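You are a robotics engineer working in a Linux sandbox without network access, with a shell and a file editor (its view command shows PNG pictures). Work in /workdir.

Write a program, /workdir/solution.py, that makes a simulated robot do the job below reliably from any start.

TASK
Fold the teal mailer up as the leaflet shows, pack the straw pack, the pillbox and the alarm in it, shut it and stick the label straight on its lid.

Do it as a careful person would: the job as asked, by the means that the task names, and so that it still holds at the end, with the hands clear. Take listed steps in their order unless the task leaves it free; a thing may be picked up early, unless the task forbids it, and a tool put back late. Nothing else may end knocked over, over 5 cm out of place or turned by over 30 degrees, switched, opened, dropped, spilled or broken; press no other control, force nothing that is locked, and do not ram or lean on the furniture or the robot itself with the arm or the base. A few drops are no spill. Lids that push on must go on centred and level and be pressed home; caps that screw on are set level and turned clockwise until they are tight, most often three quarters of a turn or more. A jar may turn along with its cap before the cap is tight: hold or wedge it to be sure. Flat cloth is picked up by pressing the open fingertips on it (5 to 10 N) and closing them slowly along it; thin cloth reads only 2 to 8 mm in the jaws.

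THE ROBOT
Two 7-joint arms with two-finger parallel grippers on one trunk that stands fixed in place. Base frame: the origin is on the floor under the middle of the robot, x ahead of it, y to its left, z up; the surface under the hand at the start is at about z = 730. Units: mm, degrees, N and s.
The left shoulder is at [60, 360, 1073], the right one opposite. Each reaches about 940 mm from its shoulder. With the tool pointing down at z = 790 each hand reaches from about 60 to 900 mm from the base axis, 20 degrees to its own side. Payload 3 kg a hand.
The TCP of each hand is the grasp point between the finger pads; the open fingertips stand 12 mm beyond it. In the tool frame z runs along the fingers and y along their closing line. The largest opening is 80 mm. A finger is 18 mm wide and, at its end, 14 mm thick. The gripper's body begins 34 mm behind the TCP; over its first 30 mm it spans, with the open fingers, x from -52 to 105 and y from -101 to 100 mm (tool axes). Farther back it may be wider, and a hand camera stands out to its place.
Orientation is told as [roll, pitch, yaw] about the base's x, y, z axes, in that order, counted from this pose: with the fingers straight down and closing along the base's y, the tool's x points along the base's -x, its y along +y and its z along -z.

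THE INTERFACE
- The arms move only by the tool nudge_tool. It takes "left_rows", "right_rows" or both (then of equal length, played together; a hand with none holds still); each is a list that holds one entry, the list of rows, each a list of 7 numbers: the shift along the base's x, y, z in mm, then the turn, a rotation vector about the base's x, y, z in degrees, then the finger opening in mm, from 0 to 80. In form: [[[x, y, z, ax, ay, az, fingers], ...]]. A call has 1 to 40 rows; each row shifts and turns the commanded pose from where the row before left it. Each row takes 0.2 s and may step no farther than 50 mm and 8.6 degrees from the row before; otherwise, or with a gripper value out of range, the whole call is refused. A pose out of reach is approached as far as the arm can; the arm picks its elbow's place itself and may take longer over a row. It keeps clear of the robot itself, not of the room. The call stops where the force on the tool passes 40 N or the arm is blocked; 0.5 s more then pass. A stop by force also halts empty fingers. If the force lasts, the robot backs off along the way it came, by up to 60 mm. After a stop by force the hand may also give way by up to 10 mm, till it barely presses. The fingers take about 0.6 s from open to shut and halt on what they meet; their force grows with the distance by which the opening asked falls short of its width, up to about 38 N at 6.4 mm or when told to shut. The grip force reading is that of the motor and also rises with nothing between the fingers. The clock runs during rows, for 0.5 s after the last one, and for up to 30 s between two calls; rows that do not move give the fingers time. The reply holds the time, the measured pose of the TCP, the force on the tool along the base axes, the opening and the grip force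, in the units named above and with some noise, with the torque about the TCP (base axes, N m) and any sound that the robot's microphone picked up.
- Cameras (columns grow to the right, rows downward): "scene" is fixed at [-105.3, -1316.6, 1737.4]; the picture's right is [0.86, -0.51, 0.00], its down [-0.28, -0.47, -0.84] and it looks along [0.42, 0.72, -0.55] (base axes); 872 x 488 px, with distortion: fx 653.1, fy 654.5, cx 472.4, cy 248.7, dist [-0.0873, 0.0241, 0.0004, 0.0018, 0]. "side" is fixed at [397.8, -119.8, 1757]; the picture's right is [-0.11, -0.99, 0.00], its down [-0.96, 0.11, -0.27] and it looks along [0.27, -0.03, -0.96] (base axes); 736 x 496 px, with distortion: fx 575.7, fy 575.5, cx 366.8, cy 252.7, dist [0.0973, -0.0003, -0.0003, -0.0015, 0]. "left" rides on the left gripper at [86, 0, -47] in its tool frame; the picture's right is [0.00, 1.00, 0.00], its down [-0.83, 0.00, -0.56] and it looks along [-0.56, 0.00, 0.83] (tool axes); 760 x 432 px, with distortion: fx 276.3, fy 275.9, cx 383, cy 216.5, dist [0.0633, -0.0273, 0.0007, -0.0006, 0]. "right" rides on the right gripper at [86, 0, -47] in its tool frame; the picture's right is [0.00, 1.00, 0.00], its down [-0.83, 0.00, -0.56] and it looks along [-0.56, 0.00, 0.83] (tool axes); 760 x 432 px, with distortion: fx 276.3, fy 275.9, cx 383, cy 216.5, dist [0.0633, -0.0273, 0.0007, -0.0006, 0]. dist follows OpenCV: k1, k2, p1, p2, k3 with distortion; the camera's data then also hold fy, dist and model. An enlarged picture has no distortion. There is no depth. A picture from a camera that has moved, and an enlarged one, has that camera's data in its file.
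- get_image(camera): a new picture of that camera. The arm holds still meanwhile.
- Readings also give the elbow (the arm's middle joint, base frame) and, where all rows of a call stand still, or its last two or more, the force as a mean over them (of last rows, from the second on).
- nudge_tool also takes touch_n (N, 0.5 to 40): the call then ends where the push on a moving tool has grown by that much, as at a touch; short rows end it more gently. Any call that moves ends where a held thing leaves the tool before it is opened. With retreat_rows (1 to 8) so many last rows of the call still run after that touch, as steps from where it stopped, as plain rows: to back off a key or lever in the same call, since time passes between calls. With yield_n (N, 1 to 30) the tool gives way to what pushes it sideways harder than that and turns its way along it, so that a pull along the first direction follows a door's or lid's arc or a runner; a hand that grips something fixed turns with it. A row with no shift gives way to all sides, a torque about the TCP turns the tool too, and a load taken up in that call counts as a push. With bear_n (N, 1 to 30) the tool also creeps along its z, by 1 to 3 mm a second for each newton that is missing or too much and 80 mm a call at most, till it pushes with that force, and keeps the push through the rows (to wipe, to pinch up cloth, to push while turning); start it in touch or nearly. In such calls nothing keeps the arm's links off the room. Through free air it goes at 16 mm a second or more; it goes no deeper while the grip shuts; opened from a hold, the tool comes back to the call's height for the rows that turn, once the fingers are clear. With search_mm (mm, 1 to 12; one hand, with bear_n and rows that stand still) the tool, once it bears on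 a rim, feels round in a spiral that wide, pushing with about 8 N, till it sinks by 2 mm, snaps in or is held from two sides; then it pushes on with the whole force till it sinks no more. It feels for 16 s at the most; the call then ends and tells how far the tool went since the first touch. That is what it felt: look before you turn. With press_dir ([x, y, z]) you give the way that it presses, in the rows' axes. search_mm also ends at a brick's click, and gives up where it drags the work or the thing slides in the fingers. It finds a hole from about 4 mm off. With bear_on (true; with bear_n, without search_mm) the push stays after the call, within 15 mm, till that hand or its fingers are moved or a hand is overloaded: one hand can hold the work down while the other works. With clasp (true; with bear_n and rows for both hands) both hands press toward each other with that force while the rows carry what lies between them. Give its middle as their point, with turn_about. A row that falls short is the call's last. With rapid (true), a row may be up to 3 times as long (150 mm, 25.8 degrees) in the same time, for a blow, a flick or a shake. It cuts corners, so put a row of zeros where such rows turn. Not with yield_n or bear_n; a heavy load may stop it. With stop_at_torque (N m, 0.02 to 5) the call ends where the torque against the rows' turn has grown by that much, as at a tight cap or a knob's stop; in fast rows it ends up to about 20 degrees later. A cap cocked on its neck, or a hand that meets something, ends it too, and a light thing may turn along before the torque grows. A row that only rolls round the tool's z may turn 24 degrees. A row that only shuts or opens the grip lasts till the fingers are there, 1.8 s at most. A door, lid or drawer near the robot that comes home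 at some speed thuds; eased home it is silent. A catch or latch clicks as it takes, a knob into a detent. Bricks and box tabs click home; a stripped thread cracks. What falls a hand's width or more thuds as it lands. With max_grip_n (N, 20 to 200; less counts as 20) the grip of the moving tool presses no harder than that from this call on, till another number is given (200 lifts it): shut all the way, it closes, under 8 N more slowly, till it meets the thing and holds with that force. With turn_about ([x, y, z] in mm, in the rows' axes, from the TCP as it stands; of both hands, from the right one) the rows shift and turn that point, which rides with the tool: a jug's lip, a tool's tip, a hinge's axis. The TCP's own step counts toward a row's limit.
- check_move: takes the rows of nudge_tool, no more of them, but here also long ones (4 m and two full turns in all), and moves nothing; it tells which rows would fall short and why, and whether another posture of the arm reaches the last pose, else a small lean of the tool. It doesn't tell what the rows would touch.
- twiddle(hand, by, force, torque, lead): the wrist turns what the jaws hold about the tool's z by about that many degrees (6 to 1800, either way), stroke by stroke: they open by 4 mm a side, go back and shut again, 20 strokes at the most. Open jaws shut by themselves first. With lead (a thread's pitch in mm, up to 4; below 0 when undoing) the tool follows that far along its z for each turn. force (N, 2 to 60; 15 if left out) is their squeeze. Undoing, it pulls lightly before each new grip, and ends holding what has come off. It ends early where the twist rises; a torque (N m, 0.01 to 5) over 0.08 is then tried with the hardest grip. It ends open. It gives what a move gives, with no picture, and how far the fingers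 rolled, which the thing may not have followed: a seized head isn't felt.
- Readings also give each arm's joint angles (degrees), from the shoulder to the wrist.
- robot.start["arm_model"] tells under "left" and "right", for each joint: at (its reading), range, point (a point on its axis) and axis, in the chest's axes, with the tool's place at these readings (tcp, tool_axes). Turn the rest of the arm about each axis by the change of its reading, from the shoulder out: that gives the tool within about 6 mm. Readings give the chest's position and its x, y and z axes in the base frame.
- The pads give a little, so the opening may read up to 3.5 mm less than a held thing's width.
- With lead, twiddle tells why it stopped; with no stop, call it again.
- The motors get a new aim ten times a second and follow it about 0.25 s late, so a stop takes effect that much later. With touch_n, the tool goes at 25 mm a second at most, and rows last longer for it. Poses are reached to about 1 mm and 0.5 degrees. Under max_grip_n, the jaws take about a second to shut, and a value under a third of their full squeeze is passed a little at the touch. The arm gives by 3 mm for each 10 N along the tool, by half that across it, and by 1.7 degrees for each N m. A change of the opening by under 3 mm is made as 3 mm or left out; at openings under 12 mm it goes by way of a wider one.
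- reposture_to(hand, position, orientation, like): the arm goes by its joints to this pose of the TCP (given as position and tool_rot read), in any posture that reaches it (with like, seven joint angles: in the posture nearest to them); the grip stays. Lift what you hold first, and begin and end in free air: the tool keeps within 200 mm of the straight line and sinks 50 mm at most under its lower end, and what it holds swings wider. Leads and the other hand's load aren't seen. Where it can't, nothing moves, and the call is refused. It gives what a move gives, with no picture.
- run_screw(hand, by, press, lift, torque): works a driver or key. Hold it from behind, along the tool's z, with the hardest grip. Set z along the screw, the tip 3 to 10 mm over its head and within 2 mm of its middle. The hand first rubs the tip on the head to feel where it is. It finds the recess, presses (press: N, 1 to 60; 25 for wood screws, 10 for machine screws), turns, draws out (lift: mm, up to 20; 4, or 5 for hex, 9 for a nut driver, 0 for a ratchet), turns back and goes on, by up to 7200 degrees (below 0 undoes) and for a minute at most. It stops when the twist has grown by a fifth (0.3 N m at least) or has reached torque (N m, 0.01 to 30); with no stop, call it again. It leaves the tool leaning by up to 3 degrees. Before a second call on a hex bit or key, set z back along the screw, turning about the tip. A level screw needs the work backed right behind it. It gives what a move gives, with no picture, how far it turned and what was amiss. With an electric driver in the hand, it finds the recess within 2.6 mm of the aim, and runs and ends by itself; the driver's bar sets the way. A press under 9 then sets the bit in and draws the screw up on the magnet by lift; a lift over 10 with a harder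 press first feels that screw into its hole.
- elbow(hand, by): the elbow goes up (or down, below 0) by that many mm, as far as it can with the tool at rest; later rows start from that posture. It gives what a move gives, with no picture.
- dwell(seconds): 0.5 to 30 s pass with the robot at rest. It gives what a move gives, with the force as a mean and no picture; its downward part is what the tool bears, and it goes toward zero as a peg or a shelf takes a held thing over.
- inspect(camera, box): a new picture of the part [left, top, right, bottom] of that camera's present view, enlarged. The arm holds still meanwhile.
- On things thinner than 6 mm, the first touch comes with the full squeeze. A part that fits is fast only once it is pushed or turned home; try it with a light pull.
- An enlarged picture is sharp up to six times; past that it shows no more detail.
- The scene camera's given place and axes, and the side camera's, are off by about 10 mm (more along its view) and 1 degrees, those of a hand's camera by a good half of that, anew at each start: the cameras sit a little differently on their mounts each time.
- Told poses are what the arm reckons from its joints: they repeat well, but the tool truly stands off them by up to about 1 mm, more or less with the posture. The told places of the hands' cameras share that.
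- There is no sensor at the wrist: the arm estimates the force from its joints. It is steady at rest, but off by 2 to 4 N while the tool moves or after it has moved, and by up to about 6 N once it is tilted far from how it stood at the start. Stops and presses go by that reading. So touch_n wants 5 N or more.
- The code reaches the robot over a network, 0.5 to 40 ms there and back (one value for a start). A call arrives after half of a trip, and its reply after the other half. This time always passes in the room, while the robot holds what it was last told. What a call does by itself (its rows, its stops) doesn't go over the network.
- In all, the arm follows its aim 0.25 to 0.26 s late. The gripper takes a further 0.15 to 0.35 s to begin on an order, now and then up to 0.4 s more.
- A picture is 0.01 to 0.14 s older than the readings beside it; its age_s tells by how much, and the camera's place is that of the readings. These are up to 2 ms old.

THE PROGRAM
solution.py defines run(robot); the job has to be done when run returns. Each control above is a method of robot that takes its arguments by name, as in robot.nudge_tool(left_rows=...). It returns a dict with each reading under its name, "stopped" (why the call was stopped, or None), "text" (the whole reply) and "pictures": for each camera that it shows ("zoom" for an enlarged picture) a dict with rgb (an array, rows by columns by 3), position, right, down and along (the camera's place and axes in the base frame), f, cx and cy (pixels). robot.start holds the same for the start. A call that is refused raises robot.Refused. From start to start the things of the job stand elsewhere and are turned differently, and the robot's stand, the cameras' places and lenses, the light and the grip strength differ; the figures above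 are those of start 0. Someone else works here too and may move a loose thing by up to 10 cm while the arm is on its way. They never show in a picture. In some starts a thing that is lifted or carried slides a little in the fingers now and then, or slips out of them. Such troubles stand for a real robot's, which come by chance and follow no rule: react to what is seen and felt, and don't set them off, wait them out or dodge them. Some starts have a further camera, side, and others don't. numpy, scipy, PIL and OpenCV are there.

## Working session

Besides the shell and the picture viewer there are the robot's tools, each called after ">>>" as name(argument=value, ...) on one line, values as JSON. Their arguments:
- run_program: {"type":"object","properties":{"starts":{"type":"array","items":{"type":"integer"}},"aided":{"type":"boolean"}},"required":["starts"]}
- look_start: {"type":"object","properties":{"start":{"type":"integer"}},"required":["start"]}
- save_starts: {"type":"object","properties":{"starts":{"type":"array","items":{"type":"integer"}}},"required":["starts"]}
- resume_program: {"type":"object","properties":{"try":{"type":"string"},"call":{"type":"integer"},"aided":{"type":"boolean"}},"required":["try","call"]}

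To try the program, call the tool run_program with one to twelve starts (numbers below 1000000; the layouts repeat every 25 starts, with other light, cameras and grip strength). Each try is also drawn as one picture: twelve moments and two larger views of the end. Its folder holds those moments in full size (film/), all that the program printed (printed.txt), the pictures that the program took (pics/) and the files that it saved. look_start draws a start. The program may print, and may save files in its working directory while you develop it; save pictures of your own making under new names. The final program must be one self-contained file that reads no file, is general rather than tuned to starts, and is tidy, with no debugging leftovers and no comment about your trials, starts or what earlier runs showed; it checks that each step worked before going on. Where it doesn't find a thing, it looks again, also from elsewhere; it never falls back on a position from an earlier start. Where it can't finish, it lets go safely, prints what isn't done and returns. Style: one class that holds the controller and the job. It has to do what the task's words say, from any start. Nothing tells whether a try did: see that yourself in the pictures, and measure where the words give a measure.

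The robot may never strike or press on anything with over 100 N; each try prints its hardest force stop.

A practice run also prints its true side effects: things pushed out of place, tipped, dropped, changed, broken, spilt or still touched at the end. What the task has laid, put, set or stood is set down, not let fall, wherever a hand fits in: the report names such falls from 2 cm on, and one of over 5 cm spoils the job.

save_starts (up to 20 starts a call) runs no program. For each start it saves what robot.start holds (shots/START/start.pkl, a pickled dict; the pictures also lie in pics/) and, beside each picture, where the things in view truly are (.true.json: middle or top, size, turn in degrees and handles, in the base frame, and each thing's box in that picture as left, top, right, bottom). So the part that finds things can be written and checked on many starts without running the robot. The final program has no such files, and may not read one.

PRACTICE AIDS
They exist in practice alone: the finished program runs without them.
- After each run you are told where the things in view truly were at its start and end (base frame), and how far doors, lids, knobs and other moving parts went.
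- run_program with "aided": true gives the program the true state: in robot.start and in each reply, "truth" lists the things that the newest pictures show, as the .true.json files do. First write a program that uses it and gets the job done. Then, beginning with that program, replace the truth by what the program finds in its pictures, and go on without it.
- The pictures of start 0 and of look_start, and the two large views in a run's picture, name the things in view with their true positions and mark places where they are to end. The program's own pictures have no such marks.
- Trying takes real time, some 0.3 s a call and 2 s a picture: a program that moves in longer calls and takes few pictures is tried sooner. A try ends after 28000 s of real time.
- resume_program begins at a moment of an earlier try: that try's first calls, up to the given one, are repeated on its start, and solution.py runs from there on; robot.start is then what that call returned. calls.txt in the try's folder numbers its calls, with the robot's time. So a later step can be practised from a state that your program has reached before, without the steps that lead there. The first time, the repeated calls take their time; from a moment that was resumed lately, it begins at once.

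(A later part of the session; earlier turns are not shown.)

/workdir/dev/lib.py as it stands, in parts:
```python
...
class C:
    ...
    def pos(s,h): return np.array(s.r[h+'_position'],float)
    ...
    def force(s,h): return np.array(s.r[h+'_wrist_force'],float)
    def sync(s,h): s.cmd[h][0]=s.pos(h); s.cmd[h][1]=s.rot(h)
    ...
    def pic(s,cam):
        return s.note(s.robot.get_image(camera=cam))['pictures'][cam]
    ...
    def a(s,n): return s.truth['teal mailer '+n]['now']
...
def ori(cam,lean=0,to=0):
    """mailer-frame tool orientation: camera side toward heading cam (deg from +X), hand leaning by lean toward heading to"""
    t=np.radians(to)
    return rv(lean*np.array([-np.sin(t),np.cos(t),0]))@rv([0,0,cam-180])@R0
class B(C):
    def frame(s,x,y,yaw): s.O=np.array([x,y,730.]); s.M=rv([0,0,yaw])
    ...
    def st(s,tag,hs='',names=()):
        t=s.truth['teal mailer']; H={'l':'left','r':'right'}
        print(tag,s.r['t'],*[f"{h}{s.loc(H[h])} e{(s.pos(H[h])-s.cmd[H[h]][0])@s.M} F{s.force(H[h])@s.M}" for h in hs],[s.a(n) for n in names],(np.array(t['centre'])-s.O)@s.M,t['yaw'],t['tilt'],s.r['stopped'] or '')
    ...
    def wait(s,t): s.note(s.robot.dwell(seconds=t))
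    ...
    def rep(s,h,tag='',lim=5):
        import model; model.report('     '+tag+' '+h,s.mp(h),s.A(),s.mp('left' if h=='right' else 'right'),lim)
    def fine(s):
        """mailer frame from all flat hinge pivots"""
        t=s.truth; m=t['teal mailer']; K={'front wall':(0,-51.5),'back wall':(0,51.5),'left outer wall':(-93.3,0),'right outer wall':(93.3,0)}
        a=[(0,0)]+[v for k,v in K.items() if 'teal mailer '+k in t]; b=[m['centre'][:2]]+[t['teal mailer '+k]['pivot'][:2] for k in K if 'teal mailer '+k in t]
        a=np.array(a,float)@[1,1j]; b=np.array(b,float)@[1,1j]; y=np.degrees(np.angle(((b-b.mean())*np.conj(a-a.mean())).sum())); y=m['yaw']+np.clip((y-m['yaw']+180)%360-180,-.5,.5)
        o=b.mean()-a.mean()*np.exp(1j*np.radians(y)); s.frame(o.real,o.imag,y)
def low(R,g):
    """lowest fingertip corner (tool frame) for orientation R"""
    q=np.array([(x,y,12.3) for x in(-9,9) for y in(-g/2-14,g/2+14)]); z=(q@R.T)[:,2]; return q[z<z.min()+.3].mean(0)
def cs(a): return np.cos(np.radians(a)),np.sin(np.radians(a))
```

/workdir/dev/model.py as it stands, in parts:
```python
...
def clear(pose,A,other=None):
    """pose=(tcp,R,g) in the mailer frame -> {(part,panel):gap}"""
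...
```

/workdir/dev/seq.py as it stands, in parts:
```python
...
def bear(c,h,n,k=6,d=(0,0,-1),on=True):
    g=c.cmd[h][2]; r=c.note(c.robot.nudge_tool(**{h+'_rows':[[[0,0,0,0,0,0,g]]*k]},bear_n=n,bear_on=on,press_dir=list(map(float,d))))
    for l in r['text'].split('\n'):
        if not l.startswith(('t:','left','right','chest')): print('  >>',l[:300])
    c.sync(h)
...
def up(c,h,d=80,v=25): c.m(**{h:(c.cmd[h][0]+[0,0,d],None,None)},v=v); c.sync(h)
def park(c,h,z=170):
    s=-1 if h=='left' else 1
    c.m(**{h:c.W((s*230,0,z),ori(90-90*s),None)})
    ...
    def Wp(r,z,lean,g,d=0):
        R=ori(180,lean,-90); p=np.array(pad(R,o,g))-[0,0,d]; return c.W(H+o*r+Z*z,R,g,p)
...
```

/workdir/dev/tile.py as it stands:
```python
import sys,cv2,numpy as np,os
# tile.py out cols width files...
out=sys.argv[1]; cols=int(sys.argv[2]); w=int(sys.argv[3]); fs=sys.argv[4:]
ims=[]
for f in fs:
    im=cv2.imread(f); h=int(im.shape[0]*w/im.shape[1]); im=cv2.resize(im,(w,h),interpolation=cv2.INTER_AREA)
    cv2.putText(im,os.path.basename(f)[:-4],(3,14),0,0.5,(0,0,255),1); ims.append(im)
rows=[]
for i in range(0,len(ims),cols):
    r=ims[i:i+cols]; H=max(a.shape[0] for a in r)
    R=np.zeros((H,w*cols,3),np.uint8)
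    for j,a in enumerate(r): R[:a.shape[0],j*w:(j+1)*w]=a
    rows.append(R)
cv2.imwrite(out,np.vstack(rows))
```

>>> resume_program(try="030_start6", call=48, aided=true)

```text
start 6: the program crashed; ended at 113 s after 5 calls; force stops 0; side effects: kit box right inner is still touched; picture: runs/031_start6/film.png
truly, at the start (base frame, mm): teal mailer middle [420.0, -37.0, 731.0], turned -94.0 degrees; straw pack middle [598.0, 343.0, 738.0], turned -98.0 degrees; teal mailer inside top [424.0, -38.0, 733.0], turned -94.0 degrees; pillbox middle [693.0, 340.0, 738.0], turned 52.0 degrees; alarm middle [385.0, 362.0, 737.0], turned -114.0 degrees; label middle [622.0, -354.0, 805.0], turned -68.0 degrees; teal mailer left inner wall middle [432.0, 156.0, 731.0], turned to -0.0 degrees (shut 90.0, open 0.0); teal mailer back wall middle [503.0, -43.0, 731.0], turned to -0.0 degrees (shut 90.0, open 0.0); teal mailer right back ear middle [494.0, -155.0, 731.0], turned to 0.0 degrees (shut 90.0, open 0.0); teal mailer left wall top middle [430.0, 122.0, 731.0], turned to -0.0 degrees (shut 90.0, open 0.0); teal mailer right outer wall middle [412.0, -162.0, 731.0], turned to -0.0 degrees (shut 90.0, open 0.0); teal mailer lid middle [584.0, -48.0, 731.0], turned to -0.0 degrees (shut 90.0, open 0.0); teal mailer right lid wing middle [577.0, -153.0, 731.0], turned to 0.0 degrees (shut 90.0, open 0.0); teal mailer left outer wall middle [428.0, 87.0, 731.0], turned to -0.0 degrees (shut 90.0, open 0.0); teal mailer right wall top middle [410.0, -197.0, 731.0], turned to -0.0 degrees (shut 90.0, open 0.0); teal mailer front wall middle [337.0, -32.0, 731.0], turned to 0.0 degrees (shut 90.0, open 0.0)
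truly, at the end (base frame, mm): teal mailer middle [374.0, 2.0, 732.0], turned -92.0 degrees; straw pack middle [598.0, 343.0, 738.0], turned -98.0 degrees; teal mailer inside top [378.0, 2.0, 733.0], turned -92.0 degrees; pillbox middle [693.0, 340.0, 738.0], turned 52.0 degrees; alarm middle [385.0, 362.0, 737.0], turned -114.0 degrees; label middle [622.0, -354.0, 805.0], turned -68.0 degrees; teal mailer right inner wall middle [368.0, -192.0, 731.0], turned to 0.3 degrees (shut 90.0, open 0.0); teal mailer right wall top middle [369.0, -158.0, 731.0], turned to -0.3 degrees (shut 90.0, open 0.0); teal mailer right outer wall middle [370.0, -123.0, 731.0], turned to -0.0 degrees (shut 90.0, open 0.0); teal mailer right front ear middle [314.0, -109.0, 761.0], turned to -5.6 degrees (shut 90.0, open 0.0); teal mailer right back ear middle [451.0, -113.0, 738.0], turned to 0.2 degrees (shut 90.0, open 0.0); teal mailer tuck flap middle [604.0, -5.0, 795.0], turned to 10.8 degrees (shut 90.0, open 0.0); leaflet middle [837.0, -2.0, 863.0], turned -76.0 degrees; teal mailer right lid wing middle [530.0, -108.0, 763.0], turned to 0.0 degrees (shut 90.0, open 0.0); teal mailer lid middle [533.0, -3.0, 763.0], turned to 8.7 degrees (shut 90.0, open 0.0); teal mailer front wall middle [319.0, 3.0, 763.0], turned to 84.5 degrees (shut 90.0, open 0.0)
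truly, parts that move: teal mailer left inner wall turns from 90 (shut) to 0 (open) degrees: -0 at the start, -0 to -0 on the way, -0 at the end; teal mailer back wall turns from 90 (shut) to 0 (open) degrees: -0 at the start, -0 to 37.6 on the way, 12.8 at the end; teal mailer right back ear turns from 90 (shut) to 0 (open) degrees: 0 at the start, 0 to 0.3 on the way, 0.2 at the end; teal mailer left wall top turns from 90 (shut) to 0 (open) degrees: -0 at the start, -0 to -0 on the way, -0 at the end; teal mailer right outer wall turns from 90 (shut) to 0 (open) degrees: -0 at the start, -0 to -0 on the way, -0 at the end; teal mailer lid turns from 90 (shut) to 0 (open) degrees: -0 at the start, -0 to 25.5 on the way, 8.7 at the end; teal mailer right lid wing turns from 90 (shut) to 0 (open) degrees: 0 at the start, 0 to 0 on the way, 0 at the end; teal mailer left outer wall turns from 90 (shut) to 0 (open) degrees: -0 at the start, -0 to -0 on the way, 0 at the end
hold 113.2 r[182.8   0.    3.9] e[0. 0. 0.] F[-1.8 -2.4 19.8] [] [ 0.  -1.7  2. ] -92.0 0 
Traceback (most recent call last):
  File "solution.py", line 6, in run
    s_back2(c)
    ~~~~~~~^^^
  File "/workdir/dev/seq.py", line 49, in s_back2
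    Wa=lambda a,r,lean,d=0:Wp(r*cs(a)[0]+1.35*cs(a)[1],r*cs(a)[1]-1.35*cs(a)[0],lean,d); a0=c.a('back wall')+c.a('lid')*.7
                                                                                            ~~~^^^^^^^^^^^^^
  File "/workdir/dev/lib.py", line 64, in a
    def a(s,n): return s.truth['teal mailer '+n]['now']
                       ~~~~~~~^^^^^^^^^^^^^^^^^^
KeyError: 'teal mailer back wall'
```

```bash
cd /workdir; sed -i "s/; a0=c.a('back wall')+c.a('lid')\*.7//" dev/seq.py; sed -i "s/def a(s,n): return s.truth\['teal mailer '+n\]\['now'\]/def a(s,n): return s.truth.get('teal mailer '+n,{}).get('now')/" dev/lib.py
```

```text
(no output)
```

>>> resume_program(try="030_start6", call=48, aided=true)

```text
start 6: the program ran to its end; ended at 149 s after 20 calls; force stops 0; side effects: none; picture: runs/032_start6/film.png
truly, at the start (base frame, mm): teal mailer middle [420.0, -37.0, 731.0], turned -94.0 degrees; straw pack middle [598.0, 343.0, 738.0], turned -98.0 degrees; teal mailer inside top [424.0, -38.0, 733.0], turned -94.0 degrees; pillbox middle [693.0, 340.0, 738.0], turned 52.0 degrees; alarm middle [385.0, 362.0, 737.0], turned -114.0 degrees; label middle [622.0, -354.0, 805.0], turned -68.0 degrees; teal mailer left inner wall middle [432.0, 156.0, 731.0], turned to -0.0 degrees (shut 90.0, open 0.0); teal mailer back wall middle [503.0, -43.0, 731.0], turned to -0.0 degrees (shut 90.0, open 0.0); teal mailer right back ear middle [494.0, -155.0, 731.0], turned to 0.0 degrees (shut 90.0, open 0.0); teal mailer left wall top middle [430.0, 122.0, 731.0], turned to -0.0 degrees (shut 90.0, open 0.0); teal mailer right outer wall middle [412.0, -162.0, 731.0], turned to -0.0 degrees (shut 90.0, open 0.0);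 teal mailer lid middle [584.0, -48.0, 731.0], turned to -0.0 degrees (shut 90.0, open 0.0); teal mailer right lid wing middle [577.0, -153.0, 731.0], turned to 0.0 degrees (shut 90.0, open 0.0); teal mailer left outer wall middle [428.0, 87.0, 731.0], turned to -0.0 degrees (shut 90.0, open 0.0); teal mailer right wall top middle [410.0, -197.0, 731.0], turned to -0.0 degrees (shut 90.0, open 0.0); teal mailer front wall middle [337.0, -32.0, 731.0], turned to 0.0 degrees (shut 90.0, open 0.0)
truly, at the end (base frame, mm): teal mailer middle [371.0, 1.0, 732.0], turned -90.0 degrees; straw pack middle [598.0, 343.0, 738.0], turned -98.0 degrees; teal mailer inside top [375.0, 1.0, 733.0], turned -90.0 degrees; pillbox middle [693.0, 340.0, 738.0], turned 52.0 degrees; alarm middle [385.0, 362.0, 737.0], turned -114.0 degrees; label middle [622.0, -354.0, 805.0], turned -68.0 degrees; teal mailer right lid wing middle [416.0, -104.0, 844.0], turned to 0.0 degrees (shut 90.0, open 0.0); teal mailer right inner wall middle [369.0, -192.0, 732.0], turned to 0.4 degrees (shut 90.0, open 0.0); teal mailer right wall top middle [369.0, -158.0, 732.0], turned to -0.3 degrees (shut 90.0, open 0.0); teal mailer tuck flap middle [400.0, 1.0, 919.0], turned to 10.2 degrees (shut 90.0, open 0.0); teal mailer right back ear middle [426.0, -111.0, 761.0], turned to -10.4 degrees (shut 90.0, open 0.0); teal mailer right front ear middle [311.0, -111.0, 761.0], turned to -5.6 degrees (shut 90.0, open 0.0); teal mailer right outer wall middle [370.0, -124.0, 732.0], turned to -0.0 degrees (shut 90.0, open 0.0); teal mailer lid middle [417.0, 1.0, 844.0], turned to 10.7 degrees (shut 90.0, open 0.0); teal mailer left lid wing middle [418.0, 106.0, 844.0], turned to 0.0 degrees (shut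 90.0, open 0.0); teal mailer back wall middle [423.0, 1.0, 763.0], turned to 88.0 degrees (shut 90.0, open 0.0)
truly, parts that move: teal mailer left inner wall turns from 90 (shut) to 0 (open) degrees: -0 at the start, -0 to -0 on the way, -0 at the end; teal mailer back wall turns from 90 (shut) to 0 (open) degrees: -0 at the start, -0 to 146.5 on the way, 88 at the end; teal mailer right back ear turns from 90 (shut) to 0 (open) degrees: 0 at the start, -24.2 to 0.2 on the way, -10.4 at the end; teal mailer left wall top turns from 90 (shut) to 0 (open) degrees: -0 at the start, -0 to -0 on the way, -0 at the end; teal mailer right outer wall turns from 90 (shut) to 0 (open) degrees: -0 at the start, -0.6 to 0.1 on the way, -0 at the end; teal mailer lid turns from 90 (shut) to 0 (open) degrees: -0 at the start, -0 to 22.4 on the way, 10.7 at the end; teal mailer right lid wing turns from 90 (shut) to 0 (open) degrees: 0 at the start, 0 to 0 on the way, 0 at the end; teal mailer left outer wall turns from 90 (shut) to 0 (open) degrees: -0 at the start, -0 to -0 on the way, -0 at the end
hold 113.2 r[183.   -0.2   3.9] e[0. 0. 0.] F[-1.5 -1.3 19.4] [] [ 0.  -1.7  2. ] -91.0 0 
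  fold 117.8 l[-35.4 189.5 140.3] e[-0.4 -0.6 -0.2] F[ 0.6 -0.6 -1.2] [31.5, 20.1, 13.3] [ 0.1 -3.7  2. ] -91.0 0 
  fold 120.7 l[-35.5  52.9 191.9] e[-0.5 -0.   0.5] F[-0.5  0.5  1.1] [73.5, 22.4, 13.8] [ 0.1 -3.7  2. ] -91.0 0 
  over 122.8 l[-35.2 -45.  155. ] e[-0.2 -0.4  1.2] F[-0.8 -0.5  3.3] [73.5, 20.5, 13.2, 84.5, None] [ 0.1 -3.7  2. ] -91.0 0 
  over 124.7 l[-35.3  -1.7  77.5] e[-0.4 -0.5  0.7] F[-0.6 -1.2  3.3] [120.5, 16.3, 13.2, 84.5, 0.0] [ 0.1 -3.7  1. ] -91.0 0 
  over 127.8 l[-35.2  22.3  35.2] e[-0.3  0.1  1.1] F[-1.1  1.2  1.4] [134.0, 10.5, 13.2, 84.5, -0.0] [ 0.1 -3.7  2. ] -91.0 0 
  over 128.7 l[-35.2  20.1  33. ] e[-0.3  2.1  3.3] F[-0.9  4.3  5.7] [138.1, 10.5, 13.2, 84.4, -3.0] [ 0.1 -4.7  1. ] -91.0 0 
  over 129.4 l[-35.   18.4  31.6] e[-0.1  2.8  5.4] F[-1.2  6.4 11.1] [140.6, 10.4, 13.2, 84.4, -6.7] [ 0.1 -4.7  1. ] -90.0 0 
  over 130.1 l[-35.1  16.9  30.1] e[-0.2  3.1  7.1] F[-2.1  4.3 16.5] [142.8, 10.4, 13.2, 84.4, -11.2] [ 0.1 -4.7  1. ] -90.0 0 
      left f+/back wall -2.4; f-/back wall -2.1
      right f-/right inner wall 0.1; f+/right inner wall 0.1; f+/table 2.3; f-/table 2.4
{'right inner wall': 0.4, 'right wall top': -0.3, 'right front ear': -5.6, 'tuck flap': 10.2, 'right outer wall': -0.0, 'right back ear': -10.4, 'lid': 10.7, 'front wall': 80.8, 'right lid wing': 0.0, 'left lid wing': 0.0, 'back wall': 88.0, 'left back ear': -24.2}
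```

```bash
cd /workdir
tail -3 runs/032_start6/calls.txt
cat > dev/paths.py <<'E'
from lib import *
import model
def P(p,R,g,pt): return (np.array(p,float)-R@np.array(pt,float),R,g)
def chk(tag,items,skip=(),lim=8,other=None):
    best={}
    for t,pose,A in items:
        for k,v in model.clear(pose,A,other).items():
            if any(k[0].startswith(a) and k[1]==b for a,b in skip): continue
            if v<best.get(k,(99,))[0]: best[k]=(v,t)
    print(tag,'; '.join(f'{a}/{b} {v:.0f}@{t}' for (a,b),(v,t) in sorted(best.items(),key=lambda kv:kv[1][0]) if v<lim))
def support(R,g,n,fingers=(1,-1),h=36):
    """finger point farthest along n (tool frame), up to h above the tip"""
    q=np.array([(a*x,s*(g/2+y),z) for x,y,z in((9,0,12.3),(9,14,12.3),(9+h/24,0,12.3-h),(9+h/24,14+h/3,12.3-h)) for a in(1,-1) for s in fingers])
    d=(q@R.T)@n; w=np.exp((d-d.max())/1.); return (q*w[:,None]).sum(0)/w.sum()
def ear(front,psi,r,z,R,g,fingers,h):
    k=1 if front else -1; c,s=cs(psi); d=np.array([c,k*s,0]); n=np.array([-s,k*c,0])
    pt=support(R,g,n,fingers,h); p=np.array([90,-k*52.5,0])+d*r-n*1.35; tcp=p-R@pt
    tip=min((tcp+R@np.array([0,f*(g/2+7),12.3]))[2] for f in fingers); tcp[2]+=z-tip
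    return tcp,R,g
E
cat > /tmp/e.py <<'E'
import sys; sys.path.insert(0,'/workdir/dev')
from paths import *
A0={'front wall':85,'back wall':87,'lid':11,'tuck flap':10}
for lean in (0,10,15):
  for z in(22,26):
    chk(f'front {lean} {z}',[(p,ear(1,p,36,z,ori(-90,lean,-90),0,(1,-1),22),{**A0,'front wall':90,'right front ear':p}) for p in range(-20,156,10)],[('f','right front ear')])
A0['right front ear']=88
for lean in(20,25,30,35):
  for g in(60,75):
    it=[]
    for p in range(-20,156,10):
        y=-np.clip(p,0,90); R=ori(y,lean,y); f=int(np.sign(R[:,1]@[-cs(y)[1],cs(y)[0],0]))
        it.append((p,ear(0,p,36,28,R,g,(f,),16),{**A0,'right back ear':p}))
    chk(f'back {lean} {g}',it,[('f','right back ear')])
E
python3 /tmp/e.py
```

```text
66 149.1 s nudge_tool
67 149.1 s get_image
68 149.2 s get_image
front 0 22 wrist/tuck flap -4@120; nbox/right lid wing 1@100; wrist/right lid wing 3@100; nbox/lid 3@120; body/front wall 4@10; body/right front ear 6@10; wrist/lid 6@110; f+/front wall 7@-10
front 0 26 wrist/tuck flap -4@120; nbox/right lid wing 0@100; nbox/lid 3@120; wrist/right lid wing 3@100; wrist/lid 6@110; f+/front wall 7@-10
front 10 22 body/front wall 1@60; body/right front ear 3@60; f+/front wall 7@-10
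front 10 26 body/front wall 5@70; body/right front ear 6@70; f+/front wall 7@-10
front 15 22 body/front wall -0@60; body/right front ear 1@60; f+/front wall 7@80
front 15 26 body/front wall 3@70; body/right front ear 4@70
back 20 60 body/right lid wing -22@-20; f+/right front ear -9@30; nbox/right lid wing -6@-20; nbox/lid -5@150; f-/right front ear 0@110; body/front wall 2@50; body/right front ear 4@40; f+/front wall 4@40; wrist/right lid wing 5@-20
back 20 75 body/right lid wing -22@-20; f+/right front ear -7@30; nbox/lid -5@150; f+/front wall -5@30; f-/right front ear 0@110; nbox/right lid wing 0@-20; body/front wall 2@50; body/right front ear 4@40; wrist/right lid wing 5@-20
back 25 60 body/right lid wing -16@-20; f+/right front ear -9@30; nbox/right lid wing -6@-20; f-/right front ear -2@110; body/front wall 0@60; nbox/lid 0@150; body/right front ear 1@50; f+/front wall 3@40; wrist/right lid wing 6@-20
back 25 75 body/right lid wing -16@-20; f+/right front ear -8@30; f+/front wall -6@30; f-/right front ear -2@110; nbox/right lid wing -0@-20; body/front wall 0@60; nbox/lid 0@150; body/right front ear 1@50; wrist/right lid wing 6@-20
back 30 60 f+/right front ear -9@30; body/right lid wing -9@-20; nbox/right lid wing -6@-20; f-/right front ear -4@110; body/front wall -3@50; body/right front ear -2@50; f+/front wall 2@40; nbox/lid 5@150; wrist/right lid wing 8@-20
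back 30 75 f+/right front ear -9@30; body/right lid wing -9@-20; f+/front wall -6@30; f-/right front ear -4@110; body/front wall -3@50; body/right front ear -2@50; nbox/right lid wing 0@-20; nbox/lid 5@150; wrist/right lid wing 8@-20
back 35 60 f+/right front ear -10@30; f-/right front ear -7@110; nbox/right lid wing -6@-20; body/front wall -5@60; body/right front ear -4@50; body/right lid wing -2@-20; f+/front wall -1@40
back 35 75 f+/right front ear -9@30; f+/front wall -7@40; f-/right front ear -7@110; body/front wall -5@60; body/right front ear -4@50; body/right lid wing -2@-20; nbox/right lid wing 0@-20
```

```bash
cd /workdir; cat > /tmp/e.py <<'E'
import sys; sys.path.insert(0,'/workdir/dev')
from paths import *
A0={'front wall':85,'back wall':87,'lid':11,'tuck flap':10,'right front ear':-5}
K=[-20,15,50,90,125,155]
def run(name,cam,lean,to,g,r,z):
    it=[]
    for p in range(-20,156,7):
        f_=lambda v:np.interp(p,K,v); y=f_(cam); R=ori(y,f_(lean),f_(to)); f=int(np.sign(R[:,1]@[-cs(y)[1],cs(y)[0],0]))
        it.append((p,ear(0,p,f_(r),f_(z),R,f_(g),(f,),14),{**A0,'right back ear':p}))
    chk(name,it,[('f+' if f>0 else 'f-','right back ear')],lim=10)
run('a',[0,0,-30,-70,-90,-90],[40,32,25,25,25,28],[0,0,-30,-70,-90,-90],[64]*6,[38]*6,[28,28,30,32,32,32])
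run('b',[0,0,-20,-60,-90,-90],[42,34,25,20,22,28],[0,0,-20,-60,-90,-90],[64]*6,[38]*6,[26,26,28,32,34,34])
run('c',[0,0,-20,-60,-85,-90],[42,34,25,20,22,30],[0,0,-20,-60,-85,-90],[64,64,70,70,70,70],[38]*6,[26,26,28,32,34,36])
A0['right back ear']=88
for lean in (5,8,12):
  for z in(26,):
    chk(f'front {lean} {z}',[(p,ear(1,p,36,z,ori(-90,lean,-90),0,(1,-1),22),{**A0,'front wall':90,'right front ear':p}) for p in range(-20,156,10)],[('f','right front ear')])
E
python3 /tmp/e.py
```

```text
a f+/right front ear -9@50; f+/front wall -9@57; nbox/right lid wing -5@-20; nbox/lid 2@155; body/front wall 2@64; cam/right inner wall 3@-20; body/right front ear 4@64; cam/table 5@-20; body/right lid wing 8@-20
b f+/front wall -10@64; f+/right front ear -9@57; nbox/right lid wing -4@-20; cam/right inner wall -2@-20; cam/table -0@-20; nbox/lid 1@155; body/front wall 4@71; body/right front ear 5@64; body/right lid wing 8@50
c f+/right front ear -9@50; f+/front wall -9@71; nbox/right lid wing -4@-20; cam/right inner wall -2@-20; cam/table -0@-20; nbox/lid 3@155; body/front wall 4@71; body/right front ear 5@64; body/right lid wing 8@50
front 5 26 f+/right back ear 2@100; f-/right back ear 5@120; nbox/right lid wing 6@100; f+/front wall 6@-10; body/front wall 7@60; nbox/lid 7@110
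front 8 26 f+/right back ear 1@100; f-/right back ear 4@120; body/front wall 5@70; f+/front wall 7@-10; body/right front ear 7@70
front 12 26 f+/right back ear 0@100; f-/right back ear 3@120; body/front wall 4@70; body/right front ear 5@70; f+/front wall 8@-10
```

```bash
cd /workdir; cat > /tmp/e.py <<'E'
import sys; sys.path.insert(0,'/workdir/dev')
from paths import *
A0={'front wall':85,'back wall':87,'lid':11,'tuck flap':10,'right front ear':-5}
K=[-16,15,50,90,125,155]
def run(name,cam,lean,to,g,r,z):
    it=[]
    for p in range(-16,156,7):
        f_=lambda v:np.interp(p,K,v); y=f_(cam); R=ori(y,f_(lean),f_(to)); f=int(np.sign(R[:,1]@[-cs(y)[1],cs(y)[0],0]))
        it.append((p,ear(0,p,f_(r),f_(z),R,f_(g),(f,),14),{**A0,'right back ear':p}))
    chk(name,it,[('f+' if f>0 else 'f-','right back ear')],lim=10)
run('a',[0,0,-30,-70,-90,-90],[37,30,25,25,26,30],[0,0,-30,-70,-90,-90],[80,64,34,34,34,34],[38]*6,[30,30,30,32,34,36])
run('b',[10,0,-30,-70,-90,-90],[37,30,25,25,26,30],[-10,-10,-30,-70,-90,-90],[80,64,34,34,34,34],[38]*6,[30,30,30,32,34,36])
run('c',[0,-5,-35,-75,-90,-80],[37,30,22,22,26,30],[-15,-15,-30,-70,-90,-90],[80,60,30,30,30,30],[38]*6,[30,30,32,34,36,38])
run('d',[0,-5,-35,-75,-90,-100],[37,30,22,22,26,30],[-15,-15,-30,-70,-90,-90],[80,60,30,30,30,30],[38]*6,[30,30,32,34,36,38])
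A0['right back ear']=88
for lean in (7,):
  for z in(27,):
    chk(f'front {lean} {z}',[(p,ear(1,p,np.interp(p,[0,60,130,150],[36,30,30,34]),z,ori(-90,lean,-90),0,(1,-1),22),{**A0,'front wall':90,'right front ear':p}) for p in range(-20,156,10)],[('f','right front ear')],lim=10)
E
python3 /tmp/e.py
```

```text
a body/front wall 3@68; body/right lid wing 4@-16; nbox/lid 4@152; body/right front ear 4@61; nbox/right lid wing 4@-16; f+/front wall 5@68; f+/right front ear 6@61; cam/right inner wall 8@-16
b f+/right outer wall 2@-16; body/front wall 3@68; nbox/lid 4@152; cam/table 4@-16; body/right front ear 4@61; f+/table 4@-16; f+/front wall 5@68; f+/right front ear 6@61; body/right lid wing 9@-16
c body/right front ear -2@-16; body/right lid wing 3@-16; cam/right inner wall 3@-16; nbox/lid 4@152; f+/right outer wall 5@-16; cam/table 5@-16; body/front wall 7@61; nbox/right lid wing 8@54; f+/table 9@-16
d body/right front ear -2@-16; nbox/lid 1@152; body/right lid wing 3@-16; cam/right inner wall 3@-16; f+/right outer wall 5@-16; cam/table 5@-16; body/front wall 7@61; nbox/right lid wing 8@54; f+/table 9@-16; f+/back wall 9@152
front 7 27 f+/front wall 5@80; f+/right back ear 7@100; body/front wall 7@80; body/right front ear 9@80; f-/right back ear 9@120
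```

```bash
cd /workdir; cat >> dev/seq.py <<'E'

from paths import support, ear as earpose
SX=np.diag([-1.,1,1]); TY=np.diag([1.,-1,1])
class Side:
    """right-hand-side poses, mirrored for s=-1"""
    def __init__(q,c,s): q.c=c; q.s=s; q.h,q.o=('right','left') if s>0 else ('left','right'); q.n='right ' if s>0 else 'left '
    def T(q,p,R,g):
        if q.s<0: p,R=SX@p,SX@R@TY
        return q.c.W(p,R,g,(0,0,0))
    def W(q,p,R,g,pt=(0,0,12.3)): return q.T(np.array(p,float)-R@np.array(pt,float),R,g)
    def m(q,a=None,b=None,**k): return q.c.m(**{h:x for h,x in((q.h,a),(q.o,b)) if x is not None},**k)
    def press(q,p,R,g,n,up=90):
        pt=low(R,g); p=np.array(p,float)
        q.m(b=[q.W(p+[0,0,up],R,g,pt),q.W(p+[0,0,3],R,g,pt)],v=25); q.m(b=q.W(p-[0,0,2],R,g,pt),v=1.2); bear(q.c,q.o,n)
    def home(q,z=150): q.m(q.W((250,-10,z),ori(0),None),q.W((-250,-10,z),ori(180),None))
def look(c):
    c.pic('side'); c.pic('scene'); c.fine()
def s_slide(c,x,y=0,yaw=-90):
    q=Side(c,1); q.home(200); look(c); R=ori(0,7,-90); P=lambda z,g:c.W((40,-53-z*.11,z),R,g)
    c.m(right=[P(170,30),P(38,30)],v=20); c.m(right=P(38,0)); c.wait(.6); c.st('pinch','r'); c.frame(x,y,yaw)
    c.m(right=P(38,0),v=12,w=3); c.m(right=P(38,30)); c.wait(.6); c.m(right=P(130,30)); q.home(200); look(c); c.st('slid')
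def s_curl(c,s):
    q=Side(c,s); N=[q.n+n for n in('outer wall','wall top','inner wall')]
    q.m(q.W((250,0,120),ori(0),50),q.W((-180,-10,120),ori(-90,15,-90),80)); q.press((-10,0,2.7),ori(-90,15,-90),80,20,120)
    L=131; Wp=lambda r,z,lean=0:q.W((93.3+r,0,z),ori(0,lean,0),50,(-9,0,12.3))
    q.m([Wp(L+8,60),Wp(L+8,4)],v=25); q.m(Wp(L+8,-1),v=1); q.m(Wp(L-4,-1),v=2); c.st('edge',q.h[0],N)
    for P in([(L-5,10,5),(L-8,22,10)],[(L-14,36,15)],[(L-22,48,18),(L-28,54,20)],[(L-12,36,15),(L+2,22,10),(L+15,22,10)]):
        q.m([Wp(*p) for p in P],v=3,w=2); c.st('  curl',q.h[0],N)
    q.m(Wp(L+20,120)); up(c,q.o,115); q.m(b=q.W((-180,-10,120),ori(-90,15,-90),80)); q.home(); look(c); print([c.a(n) for n in N])
def s_ears(c,s):
    q=Side(c,s); N=[q.n+'back ear','back wall',q.n+'front ear','front wall']
    q.m(b=q.W((-175,0,120),ori(180,20,180),50)); q.press((-147,0,2.7),ori(180,20,180),50,20,50)
    K=[-16,15,50,90,125,155]
    def back(p,dr=0,dz=0):
        f_=lambda v:np.interp(p,K,v); y=f_([0,0,-30,-70,-90,-90]); R=ori(y,f_([37,30,25,25,26,30]),y)
        return q.T(*earpose(0,p,38+dr,f_([30,30,33,35,35,36])+dz,R,f_([80,64,34,34,34,34]),(-1,),14))
    q.m([back(-16,70,70),back(-16,30,5),back(-16)],v=20)
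    for A in((0,15,32,50),(70,90,108),(125,140),(155,),(165,)):
        q.m([back(a) for a in A],v=6,w=5); c.st('  bear',q.h[0],N)
    c.rep(q.h); c.wait(10)
    q.m([back(a) for a in(140,115,90,70)]+[back(70,0,60)],v=10); c.st('free','',N)
    R=ori(-90,7,-90); front=lambda p,dz=0:q.T(*earpose(1,p,np.interp(p,[0,60,130,150],[36,30,30,34]),27+dz,R,0,(1,-1),22))
    q.m([front(-22,70),front(-22)],v=20)
    for A in((0,15,32,50),(70,90,108),(125,140),(155,),(165,)):
        q.m([front(a) for a in A],v=6,w=5); c.st('  fear',q.h[0],N)
    c.rep(q.h); c.wait(10)
    q.m([front(a) for a in(140,115,90,70)]+[front(70,70)],v=10); up(c,q.o,60); q.home(); look(c); c.st('free','',N)
E
python3 - <<'E'
import sys; sys.path.insert(0,'/workdir/dev')
from lib import *
print(ori(0)[:,1], ori(0)[:,0])
E
cat > solution.py <<'E'
import sys,time; sys.path.insert(0,'/workdir/dev')
from seq import *
def run(robot):
    c=B(robot); c.frame(371,1,-90)
    try:
        s_slide(c,480); s_curl(c,1); s_curl(c,-1); s_ears(c,1)
    except Abort: c.pic('scene')
E
```

```text
[ 0. -1.  0.] [1. 0. 0.]
```

>>> resume_program(try="032_start6", call=66, aided=true)

```text
start 6: the program ran to its end; ended at 180 s after 21 calls; force stops 1, the hardest at 40 N; side effects: kit box is still touched; picture: runs/033_start6/film.png
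truly, at the start (base frame, mm): teal mailer middle [420.0, -37.0, 731.0], turned -94.0 degrees; straw pack middle [598.0, 343.0, 738.0], turned -98.0 degrees; teal mailer inside top [424.0, -38.0, 733.0], turned -94.0 degrees; pillbox middle [693.0, 340.0, 738.0], turned 52.0 degrees; alarm middle [385.0, 362.0, 737.0], turned -114.0 degrees; label middle [622.0, -354.0, 805.0], turned -68.0 degrees; teal mailer left inner wall middle [432.0, 156.0, 731.0], turned to -0.0 degrees (shut 90.0, open 0.0); teal mailer back wall middle [503.0, -43.0, 731.0], turned to -0.0 degrees (shut 90.0, open 0.0); teal mailer right back ear middle [494.0, -155.0, 731.0], turned to 0.0 degrees (shut 90.0, open 0.0); teal mailer left wall top middle [430.0, 122.0, 731.0], turned to -0.0 degrees (shut 90.0, open 0.0); teal mailer right outer wall middle [412.0, -162.0, 731.0], turned to -0.0 degrees (shut 90.0, open 0.0); teal mailer lid middle [584.0, -48.0, 731.0], turned to -0.0 degrees (shut 90.0, open 0.0); teal mailer right lid wing middle [577.0, -153.0, 731.0], turned to 0.0 degrees (shut 90.0, open 0.0); teal mailer left outer wall middle [428.0, 87.0, 731.0], turned to -0.0 degrees (shut 90.0, open 0.0); teal mailer right wall top middle [410.0, -197.0, 731.0], turned to -0.0 degrees (shut 90.0, open 0.0); teal mailer front wall middle [337.0, -32.0, 731.0], turned to 0.0 degrees (shut 90.0, open 0.0)
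truly, at the end (base frame, mm): teal mailer middle [480.0, -1.0, 731.0], turned -90.0 degrees; straw pack middle [598.0, 343.0, 738.0], turned -98.0 degrees; pillbox middle [693.0, 340.0, 738.0], turned 52.0 degrees; alarm middle [385.0, 362.0, 737.0], turned -114.0 degrees; label middle [622.0, -354.0, 805.0], turned -68.0 degrees; teal mailer right inner wall middle [481.0, -195.0, 732.0], turned to 0.4 degrees (shut 90.0, open 0.0); teal mailer back wall middle [535.0, 0.0, 763.0], turned to 83.0 degrees (shut 90.0, open 0.0); teal mailer front wall middle [425.0, -1.0, 762.0], turned to 82.7 degrees (shut 90.0, open 0.0); teal mailer right wall top middle [481.0, -161.0, 732.0], turned to -0.3 degrees (shut 90.0, open 0.0); teal mailer right outer wall middle [481.0, -126.0, 732.0], turned to 0.1 degrees (shut 90.0, open 0.0); teal mailer lid middle [537.0, 0.0, 844.0], turned to 10.1 degrees (shut 90.0, open 0.0); teal mailer left outer wall middle [479.0, 124.0, 732.0], turned to 0.0 degrees (shut 90.0, open 0.0); teal mailer left back ear middle [539.0, 112.0, 761.0], turned to -10.3 degrees (shut 90.0, open 0.0); teal mailer left front ear middle [422.0, 111.0, 761.0], turned to -5.5 degrees (shut 90.0, open 0.0); teal mailer right back ear middle [540.0, -113.0, 761.0], turned to -10.4 degrees (shut 90.0, open 0.0); teal mailer right front ear middle [423.0, -114.0, 761.0], turned to -5.5 degrees (shut 90.0, open 0.0)
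truly, parts that move: teal mailer left inner wall turns from 90 (shut) to 0 (open) degrees: -0 at the start, -0 to -0 on the way, 0 at the end; teal mailer back wall turns from 90 (shut) to 0 (open) degrees: -0 at the start, -0 to 146.5 on the way, 83 at the end; teal mailer right back ear turns from 90 (shut) to 0 (open) degrees: 0 at the start, -24.2 to 0.2 on the way, -10.4 at the end; teal mailer left wall top turns from 90 (shut) to 0 (open) degrees: -0 at the start, -0 to -0 on the way, 0 at the end; teal mailer right outer wall turns from 90 (shut) to 0 (open) degrees: -0 at the start, -0.6 to 0.1 on the way, 0.1 at the end; teal mailer lid turns from 90 (shut) to 0 (open) degrees: -0 at the start, -0 to 22.4 on the way, 10.1 at the end; teal mailer right lid wing turns from 90 (shut) to 0 (open) degrees: 0 at the start, 0 to 0 on the way, 0 at the end; teal mailer left outer wall turns from 90 (shut) to 0 (open) degrees: -0 at the start, -0 to -0 on the way, 0 at the end
pinch 158.8 r[ 38.9 -55.1  36.9] e[-1.1  2.  -1.1] F[-0.5 -0.9 -1.5] [] [0.2 0.3 2. ] -90.0 0 
slid 166.4 [] [0.3 0.4 1. ] -90.0 0 
STOP stopped in row 6 (right hand): the force on the tool passed its limit at 40 N (the readings are from after the stop); the commanded pose is now the measured one
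```

```bash
cd /workdir; tail -9 runs/033_start6/calls.txt; f=$(ls runs/033_start6/pics/*scene.png | tail -1); python3 dev/tile.py /tmp/t.png 1 872 $f; cat ${f%.png}.json | head -c 600
```

```text
79 166.4 s get_image
80 169.5 s nudge_tool
81 172.4 s nudge_tool
82 173.9 s nudge_tool
83 175.7 s nudge_tool
84 177.4 s nudge_tool
85 178.9 s nudge_tool
86 180.4 s nudge_tool
87 180.4 s get_image
{"position": [168.7, -776.7, 1376.1], "right": [0.9268, -0.3755, 0.0], "down": [-0.2009, -0.4959, -0.8448], "along": [0.3172, 0.783, -0.5351], "f": 653.1, "cx": 472.4, "cy": 248.7, "fy": 654.5, "dist": [-0.0873, 0.0241, 0.0004, 0.0018, 0], "model": "radial", "age_s": 0.097}
```

View /tmp/t.png

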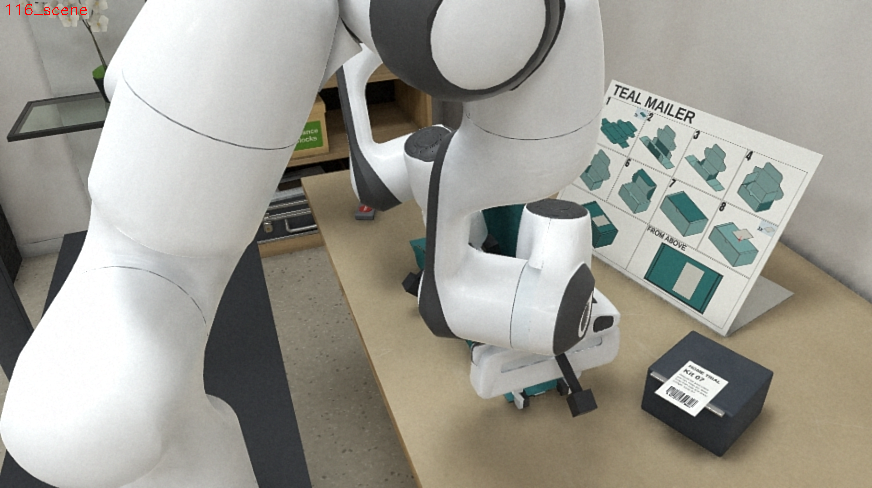

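```bash
cd /workdir; python3 - <<'E'
s=open('dev/seq.py').read()
s=s.replace("def park(","""def feel(c,h,gap=.8):
    \"\"\"from 4 mm above: touch the table, return how much higher than told it is\"\"\"
    c.sync(h); z=c.pos(h)[2]; up(c,h,-3.5,1); a=c.pos(h)[2]; bear(c,h,7,4,on=False); z0=c.pos(h)[2]; f=c.force(h)[2]; L=[]
    for i in range(4):
        d=z0+gap-c.pos(h)[2]
        if abs(d)<.3: break
        up(c,h,d,1); L.append((round(c.pos(h)[2]-z0,1),c.force(h)[2]))
    print('  feel',z-742.3,a-742.3,z0-742.3,f,L); return z0-742.3
def park(""")
s=s.replace("q.m(Wp(L+8,-1),v=1); q.m(Wp(L-4,-1),v=2)","dz=feel(c,q.h); q.m(Wp(L-4,dz+.8),v=2)")
open('dev/seq.py','w').write(s)
E
sed -i 's/c.frame(371,1,-90)/c.frame(480,-1,-90)/; s/s_slide(c,480); /look(c); /' solution.py
```

```text
(no output)
```

>>> resume_program(try="033_start6", call=77, aided=true)

```text
start 6: the program ran to its end; ended at 279 s after 63 calls; force stops 1, the hardest at 42 N; side effects: kit box left side is still touched; kit box right front ear is still touched; kit box left dust is still touched; picture: runs/034_start6/film.png
truly, at the start (base frame, mm): teal mailer middle [420.0, -37.0, 731.0], turned -94.0 degrees; straw pack middle [598.0, 343.0, 738.0], turned -98.0 degrees; teal mailer inside top [424.0, -38.0, 733.0], turned -94.0 degrees; pillbox middle [693.0, 340.0, 738.0], turned 52.0 degrees; alarm middle [385.0, 362.0, 737.0], turned -114.0 degrees; label middle [622.0, -354.0, 805.0], turned -68.0 degrees; teal mailer left inner wall middle [432.0, 156.0, 731.0], turned to -0.0 degrees (shut 90.0, open 0.0); teal mailer back wall middle [503.0, -43.0, 731.0], turned to -0.0 degrees (shut 90.0, open 0.0); teal mailer right back ear middle [494.0, -155.0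, 731.0], turned to 0.0 degrees (shut 90.0, open 0.0); teal mailer left wall top middle [430.0, 122.0, 731.0], turned to -0.0 degrees (shut 90.0, open 0.0); teal mailer right outer wall middle [412.0, -162.0, 731.0], turned to -0.0 degrees (shut 90.0, open 0.0); teal mailer lid middle [584.0, -48.0, 731.0], turned to -0.0 degrees (shut 90.0, open 0.0); teal mailer right lid wing middle [577.0, -153.0, 731.0], turned to 0.0 degrees (shut 90.0, open 0.0); teal mailer left outer wall middle [428.0, 87.0, 731.0], turned to -0.0 degrees (shut 90.0, open 0.0); teal mailer right wall top middle [410.0, -197.0, 731.0], turned to -0.0 degrees (shut 90.0, open 0.0); teal mailer front wall middle [337.0, -32.0, 731.0], turned to 0.0 degrees (shut 90.0, open 0.0)
truly, at the end (base frame, mm): teal mailer middle [507.0, 18.0, 732.0], turned -83.0 degrees; straw pack middle [598.0, 343.0, 738.0], turned -98.0 degrees; teal mailer inside top [511.0, 19.0, 733.0], turned -83.0 degrees; pillbox middle [693.0, 340.0, 738.0], turned 52.0 degrees; alarm middle [385.0, 362.0, 737.0], turned -114.0 degrees; label middle [622.0, -354.0, 805.0], turned -68.0 degrees; teal mailer left outer wall middle [492.0, 142.0, 732.0], turned to -0.1 degrees (shut 90.0, open 0.0); teal mailer right front ear middle [481.0, -97.0, 761.0], turned to 21.7 degrees (shut 90.0, open 0.0); teal mailer left wall top middle [487.0, 177.0, 732.0], turned to 0.9 degrees (shut 90.0, open 0.0); teal mailer left front ear middle [442.0, 123.0, 762.0], turned to -6.1 degrees (shut 90.0, open 0.0); teal mailer left inner wall middle [483.0, 209.0, 740.0], turned to 14.8 degrees (shut 90.0, open 0.0); teal mailer right outer wall middle [523.0, -106.0, 732.0], turned to 0.1 degrees (shut 90.0, open 0.0); teal mailer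 left back ear middle [557.0, 137.0, 759.0], turned to -10.0 degrees (shut 90.0, open 0.0); teal mailer right wall top middle [527.0, -140.0, 732.0], turned to 8.1 degrees (shut 90.0, open 0.0); teal mailer right back ear middle [557.0, -67.0, 767.0], turned to 87.8 degrees (shut 90.0, open 0.0); teal mailer right inner wall middle [531.0, -173.0, 741.0], turned to 8.3 degrees (shut 90.0, open 0.0)
truly, parts that move: teal mailer left inner wall turns from 90 (shut) to 0 (open) degrees: -0 at the start, -0 to 39.9 on the way, 14.8 at the end; teal mailer back wall turns from 90 (shut) to 0 (open) degrees: -0 at the start, -0 to 90.5 on the way, 70.7 at the end; teal mailer right back ear turns from 90 (shut) to 0 (open) degrees: 0 at the start, -10.4 to 150.6 on the way, 87.8 at the end; teal mailer left wall top turns from 90 (shut) to 0 (open) degrees: -0 at the start, -1 to 14.4 on the way, 0.9 at the end; teal mailer right outer wall turns from 90 (shut) to 0 (open) degrees: -0 at the start, -10.8 to 5.2 on the way, 0.1 at the end; teal mailer lid turns from 90 (shut) to 0 (open) degrees: -0 at the start, -0 to 10.7 on the way, 9.3 at the end; teal mailer right lid wing turns from 90 (shut) to 0 (open) degrees: 0 at the start, -1 to 0 on the way, -1 at the end; teal mailer left outer wall turns from 90 (shut) to 0 (open) degrees: -0 at the start, -0.1 to 2.7 on the way, -0.1 at the end
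np.float64(0.1), np.float64(2.3)), (np.float64(0.1), np.float64(2.1))]
edge 184.3 r[233.   -0.5  -0.2] e[ 3.7 -0.5 -0.7] F[6.  1.3 1.2] [0.0, -0.3, 0.4] [0. 0. 1.] -90.0 0 
  curl 186.2 r[228.8  -0.1  20.9] e[ 3.6 -0.1  0.4] F[ 8.4  0.7 -0.2] [0.0, 10.5, 10.7] [0. 0. 1.] -90.0 0 
  curl 187.7 r[220.9   0.1  34.2] e[1.9 0.1 0.5] F[ 5.5 -0.1  0.1] [0.7, 16.4, 18.9] [0. 0. 1.] -90.0 0 
  curl 189.8 r[205.7  -0.2  50.8] e[ 0.9 -0.2 -0.1] F[ 3.9 -0.1  0.1] [5.2, 23.9, 24.5] [0. 0. 1.] -90.0 0 
  curl 194.3 r[248.8  -0.7  20.1] e[ 0.7 -0.7 -0.4] F[-1.5  2.   1.8] [0.2, 8.0, 8.5] [0. 0. 1.] -90.0 0 
[0.2, 8.0, 8.5]
  feel 3.7000000000000455 0.40000000000009095 0.0 6.2 [(np.float64(0.0), np.float64(3.3)), (np.float64(0.0), np.float64(3.2)), (np.float64(0.0), np.float64(0.3)), (np.float64(1.5), np.float64(0.5))]
edge 219.6 l[-232.3    0.6    0.9] e[-3.   0.6  0.1] F[-8.9 -2.2  3.5] [0.0, -0.0, -0.0] [-0.6 -0.4  1. ] -90.0 0 
  curl 221.6 l[-228.1    1.3   21.3] e[-2.9  1.3  0.8] F[-9.8 -2.6  3. ] [-0.0, 9.3, 10.0] [0.4 0.6 1. ] -90.0 0 
  curl 223.1 l[-220.7    0.9   34.8] e[-1.7  0.8  1.1] F[-7.  -1.8  2.9] [-0.0, 14.4, 19.3] [0.4 0.6 1. ] -90.0 0 
  curl 225.2 l[-205.     0.7   51.7] e[-0.2  0.7  0.8] F[-3.5  0.3  2.4] [1.2, 13.3, 39.9] [0.4 0.6 1. ] -90.0 0 
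  curl 229.7 l[-248.2    0.6   20.7] e[-0.1  0.6  0.2] F[ 0.1 -1.6  1.6] [0.3, -1.0, 14.8] [0.4 0.6 1. ] -90.0 0 
[0.3, -1.0, 14.8]
  bear 248.5 r[113.4   5.3  32.9] e[ 0.1 -0.5 -0.1] F[2.3 0.1 0.7] [45.7, 83.0, -5.8, 82.7] [ 0.2 -0.4  3. ] -90.0 1 
  bear 251.2 r[64.1  5.1 34.5] e[ 0.  -0.4 -0.5] F[ 3.9 -0.5 -0.6] [110.1, 90.5, -5.8, 82.7] [ 0.2 -0.4  2. ] -90.0 1 
  bear 253.6 r[44.8 18.9 35.6] e[-0.  -0.3  0.1] F[ 1.8 -3.1  0. ] [133.7, 76.9, -5.8, 82.7] [ 0.2 -0.4  1. ] -90.0 0 
  bear 254.6 r[38.8 26.7 35.4] e[-0.3 -0.7 -0.6] F[ 1.3 -0.4 -0.3] [142.4, 70.9, -5.8, 82.7] [ 0.2 -0.4  1. ] -90.0 0 
  bear 255.5 r[36.6 33.2 35.5] e[ 0.2 -0.4 -0.5] F[ 1.4 -2.5 -0.9] [150.6, 70.7, -5.8, 82.7] [ 0.2 -0.4  1. ] -90.0 0 
      right f-/right back ear 0.8
free 269.7 [87.8, 70.7, -5.8, 82.7] [1.2 0.6 1. ] -90.0 0 
  fear 275.1 r[132.6 -37.3  27.5] e[ 0.4 -0.5  0.5] F[ 5.8 -2.1  2. ] [87.8, 70.7, 34.3, 82.6] [1.2 1.6 2. ] -90.0 0 
  fear 277.2 r[114.2 -11.1  30. ] e[10.9 -0.1  3. ] F[30.3 -3.  13.5] [87.8, 70.7, 39.1, 82.6] [-11.7  13.6   6. ] -86.0 3 
STOP stopped in row 4 (right hand): the force on the tool passed its limit at 42 N (the readings are from after the stop); the commanded pose is now the measured one
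```

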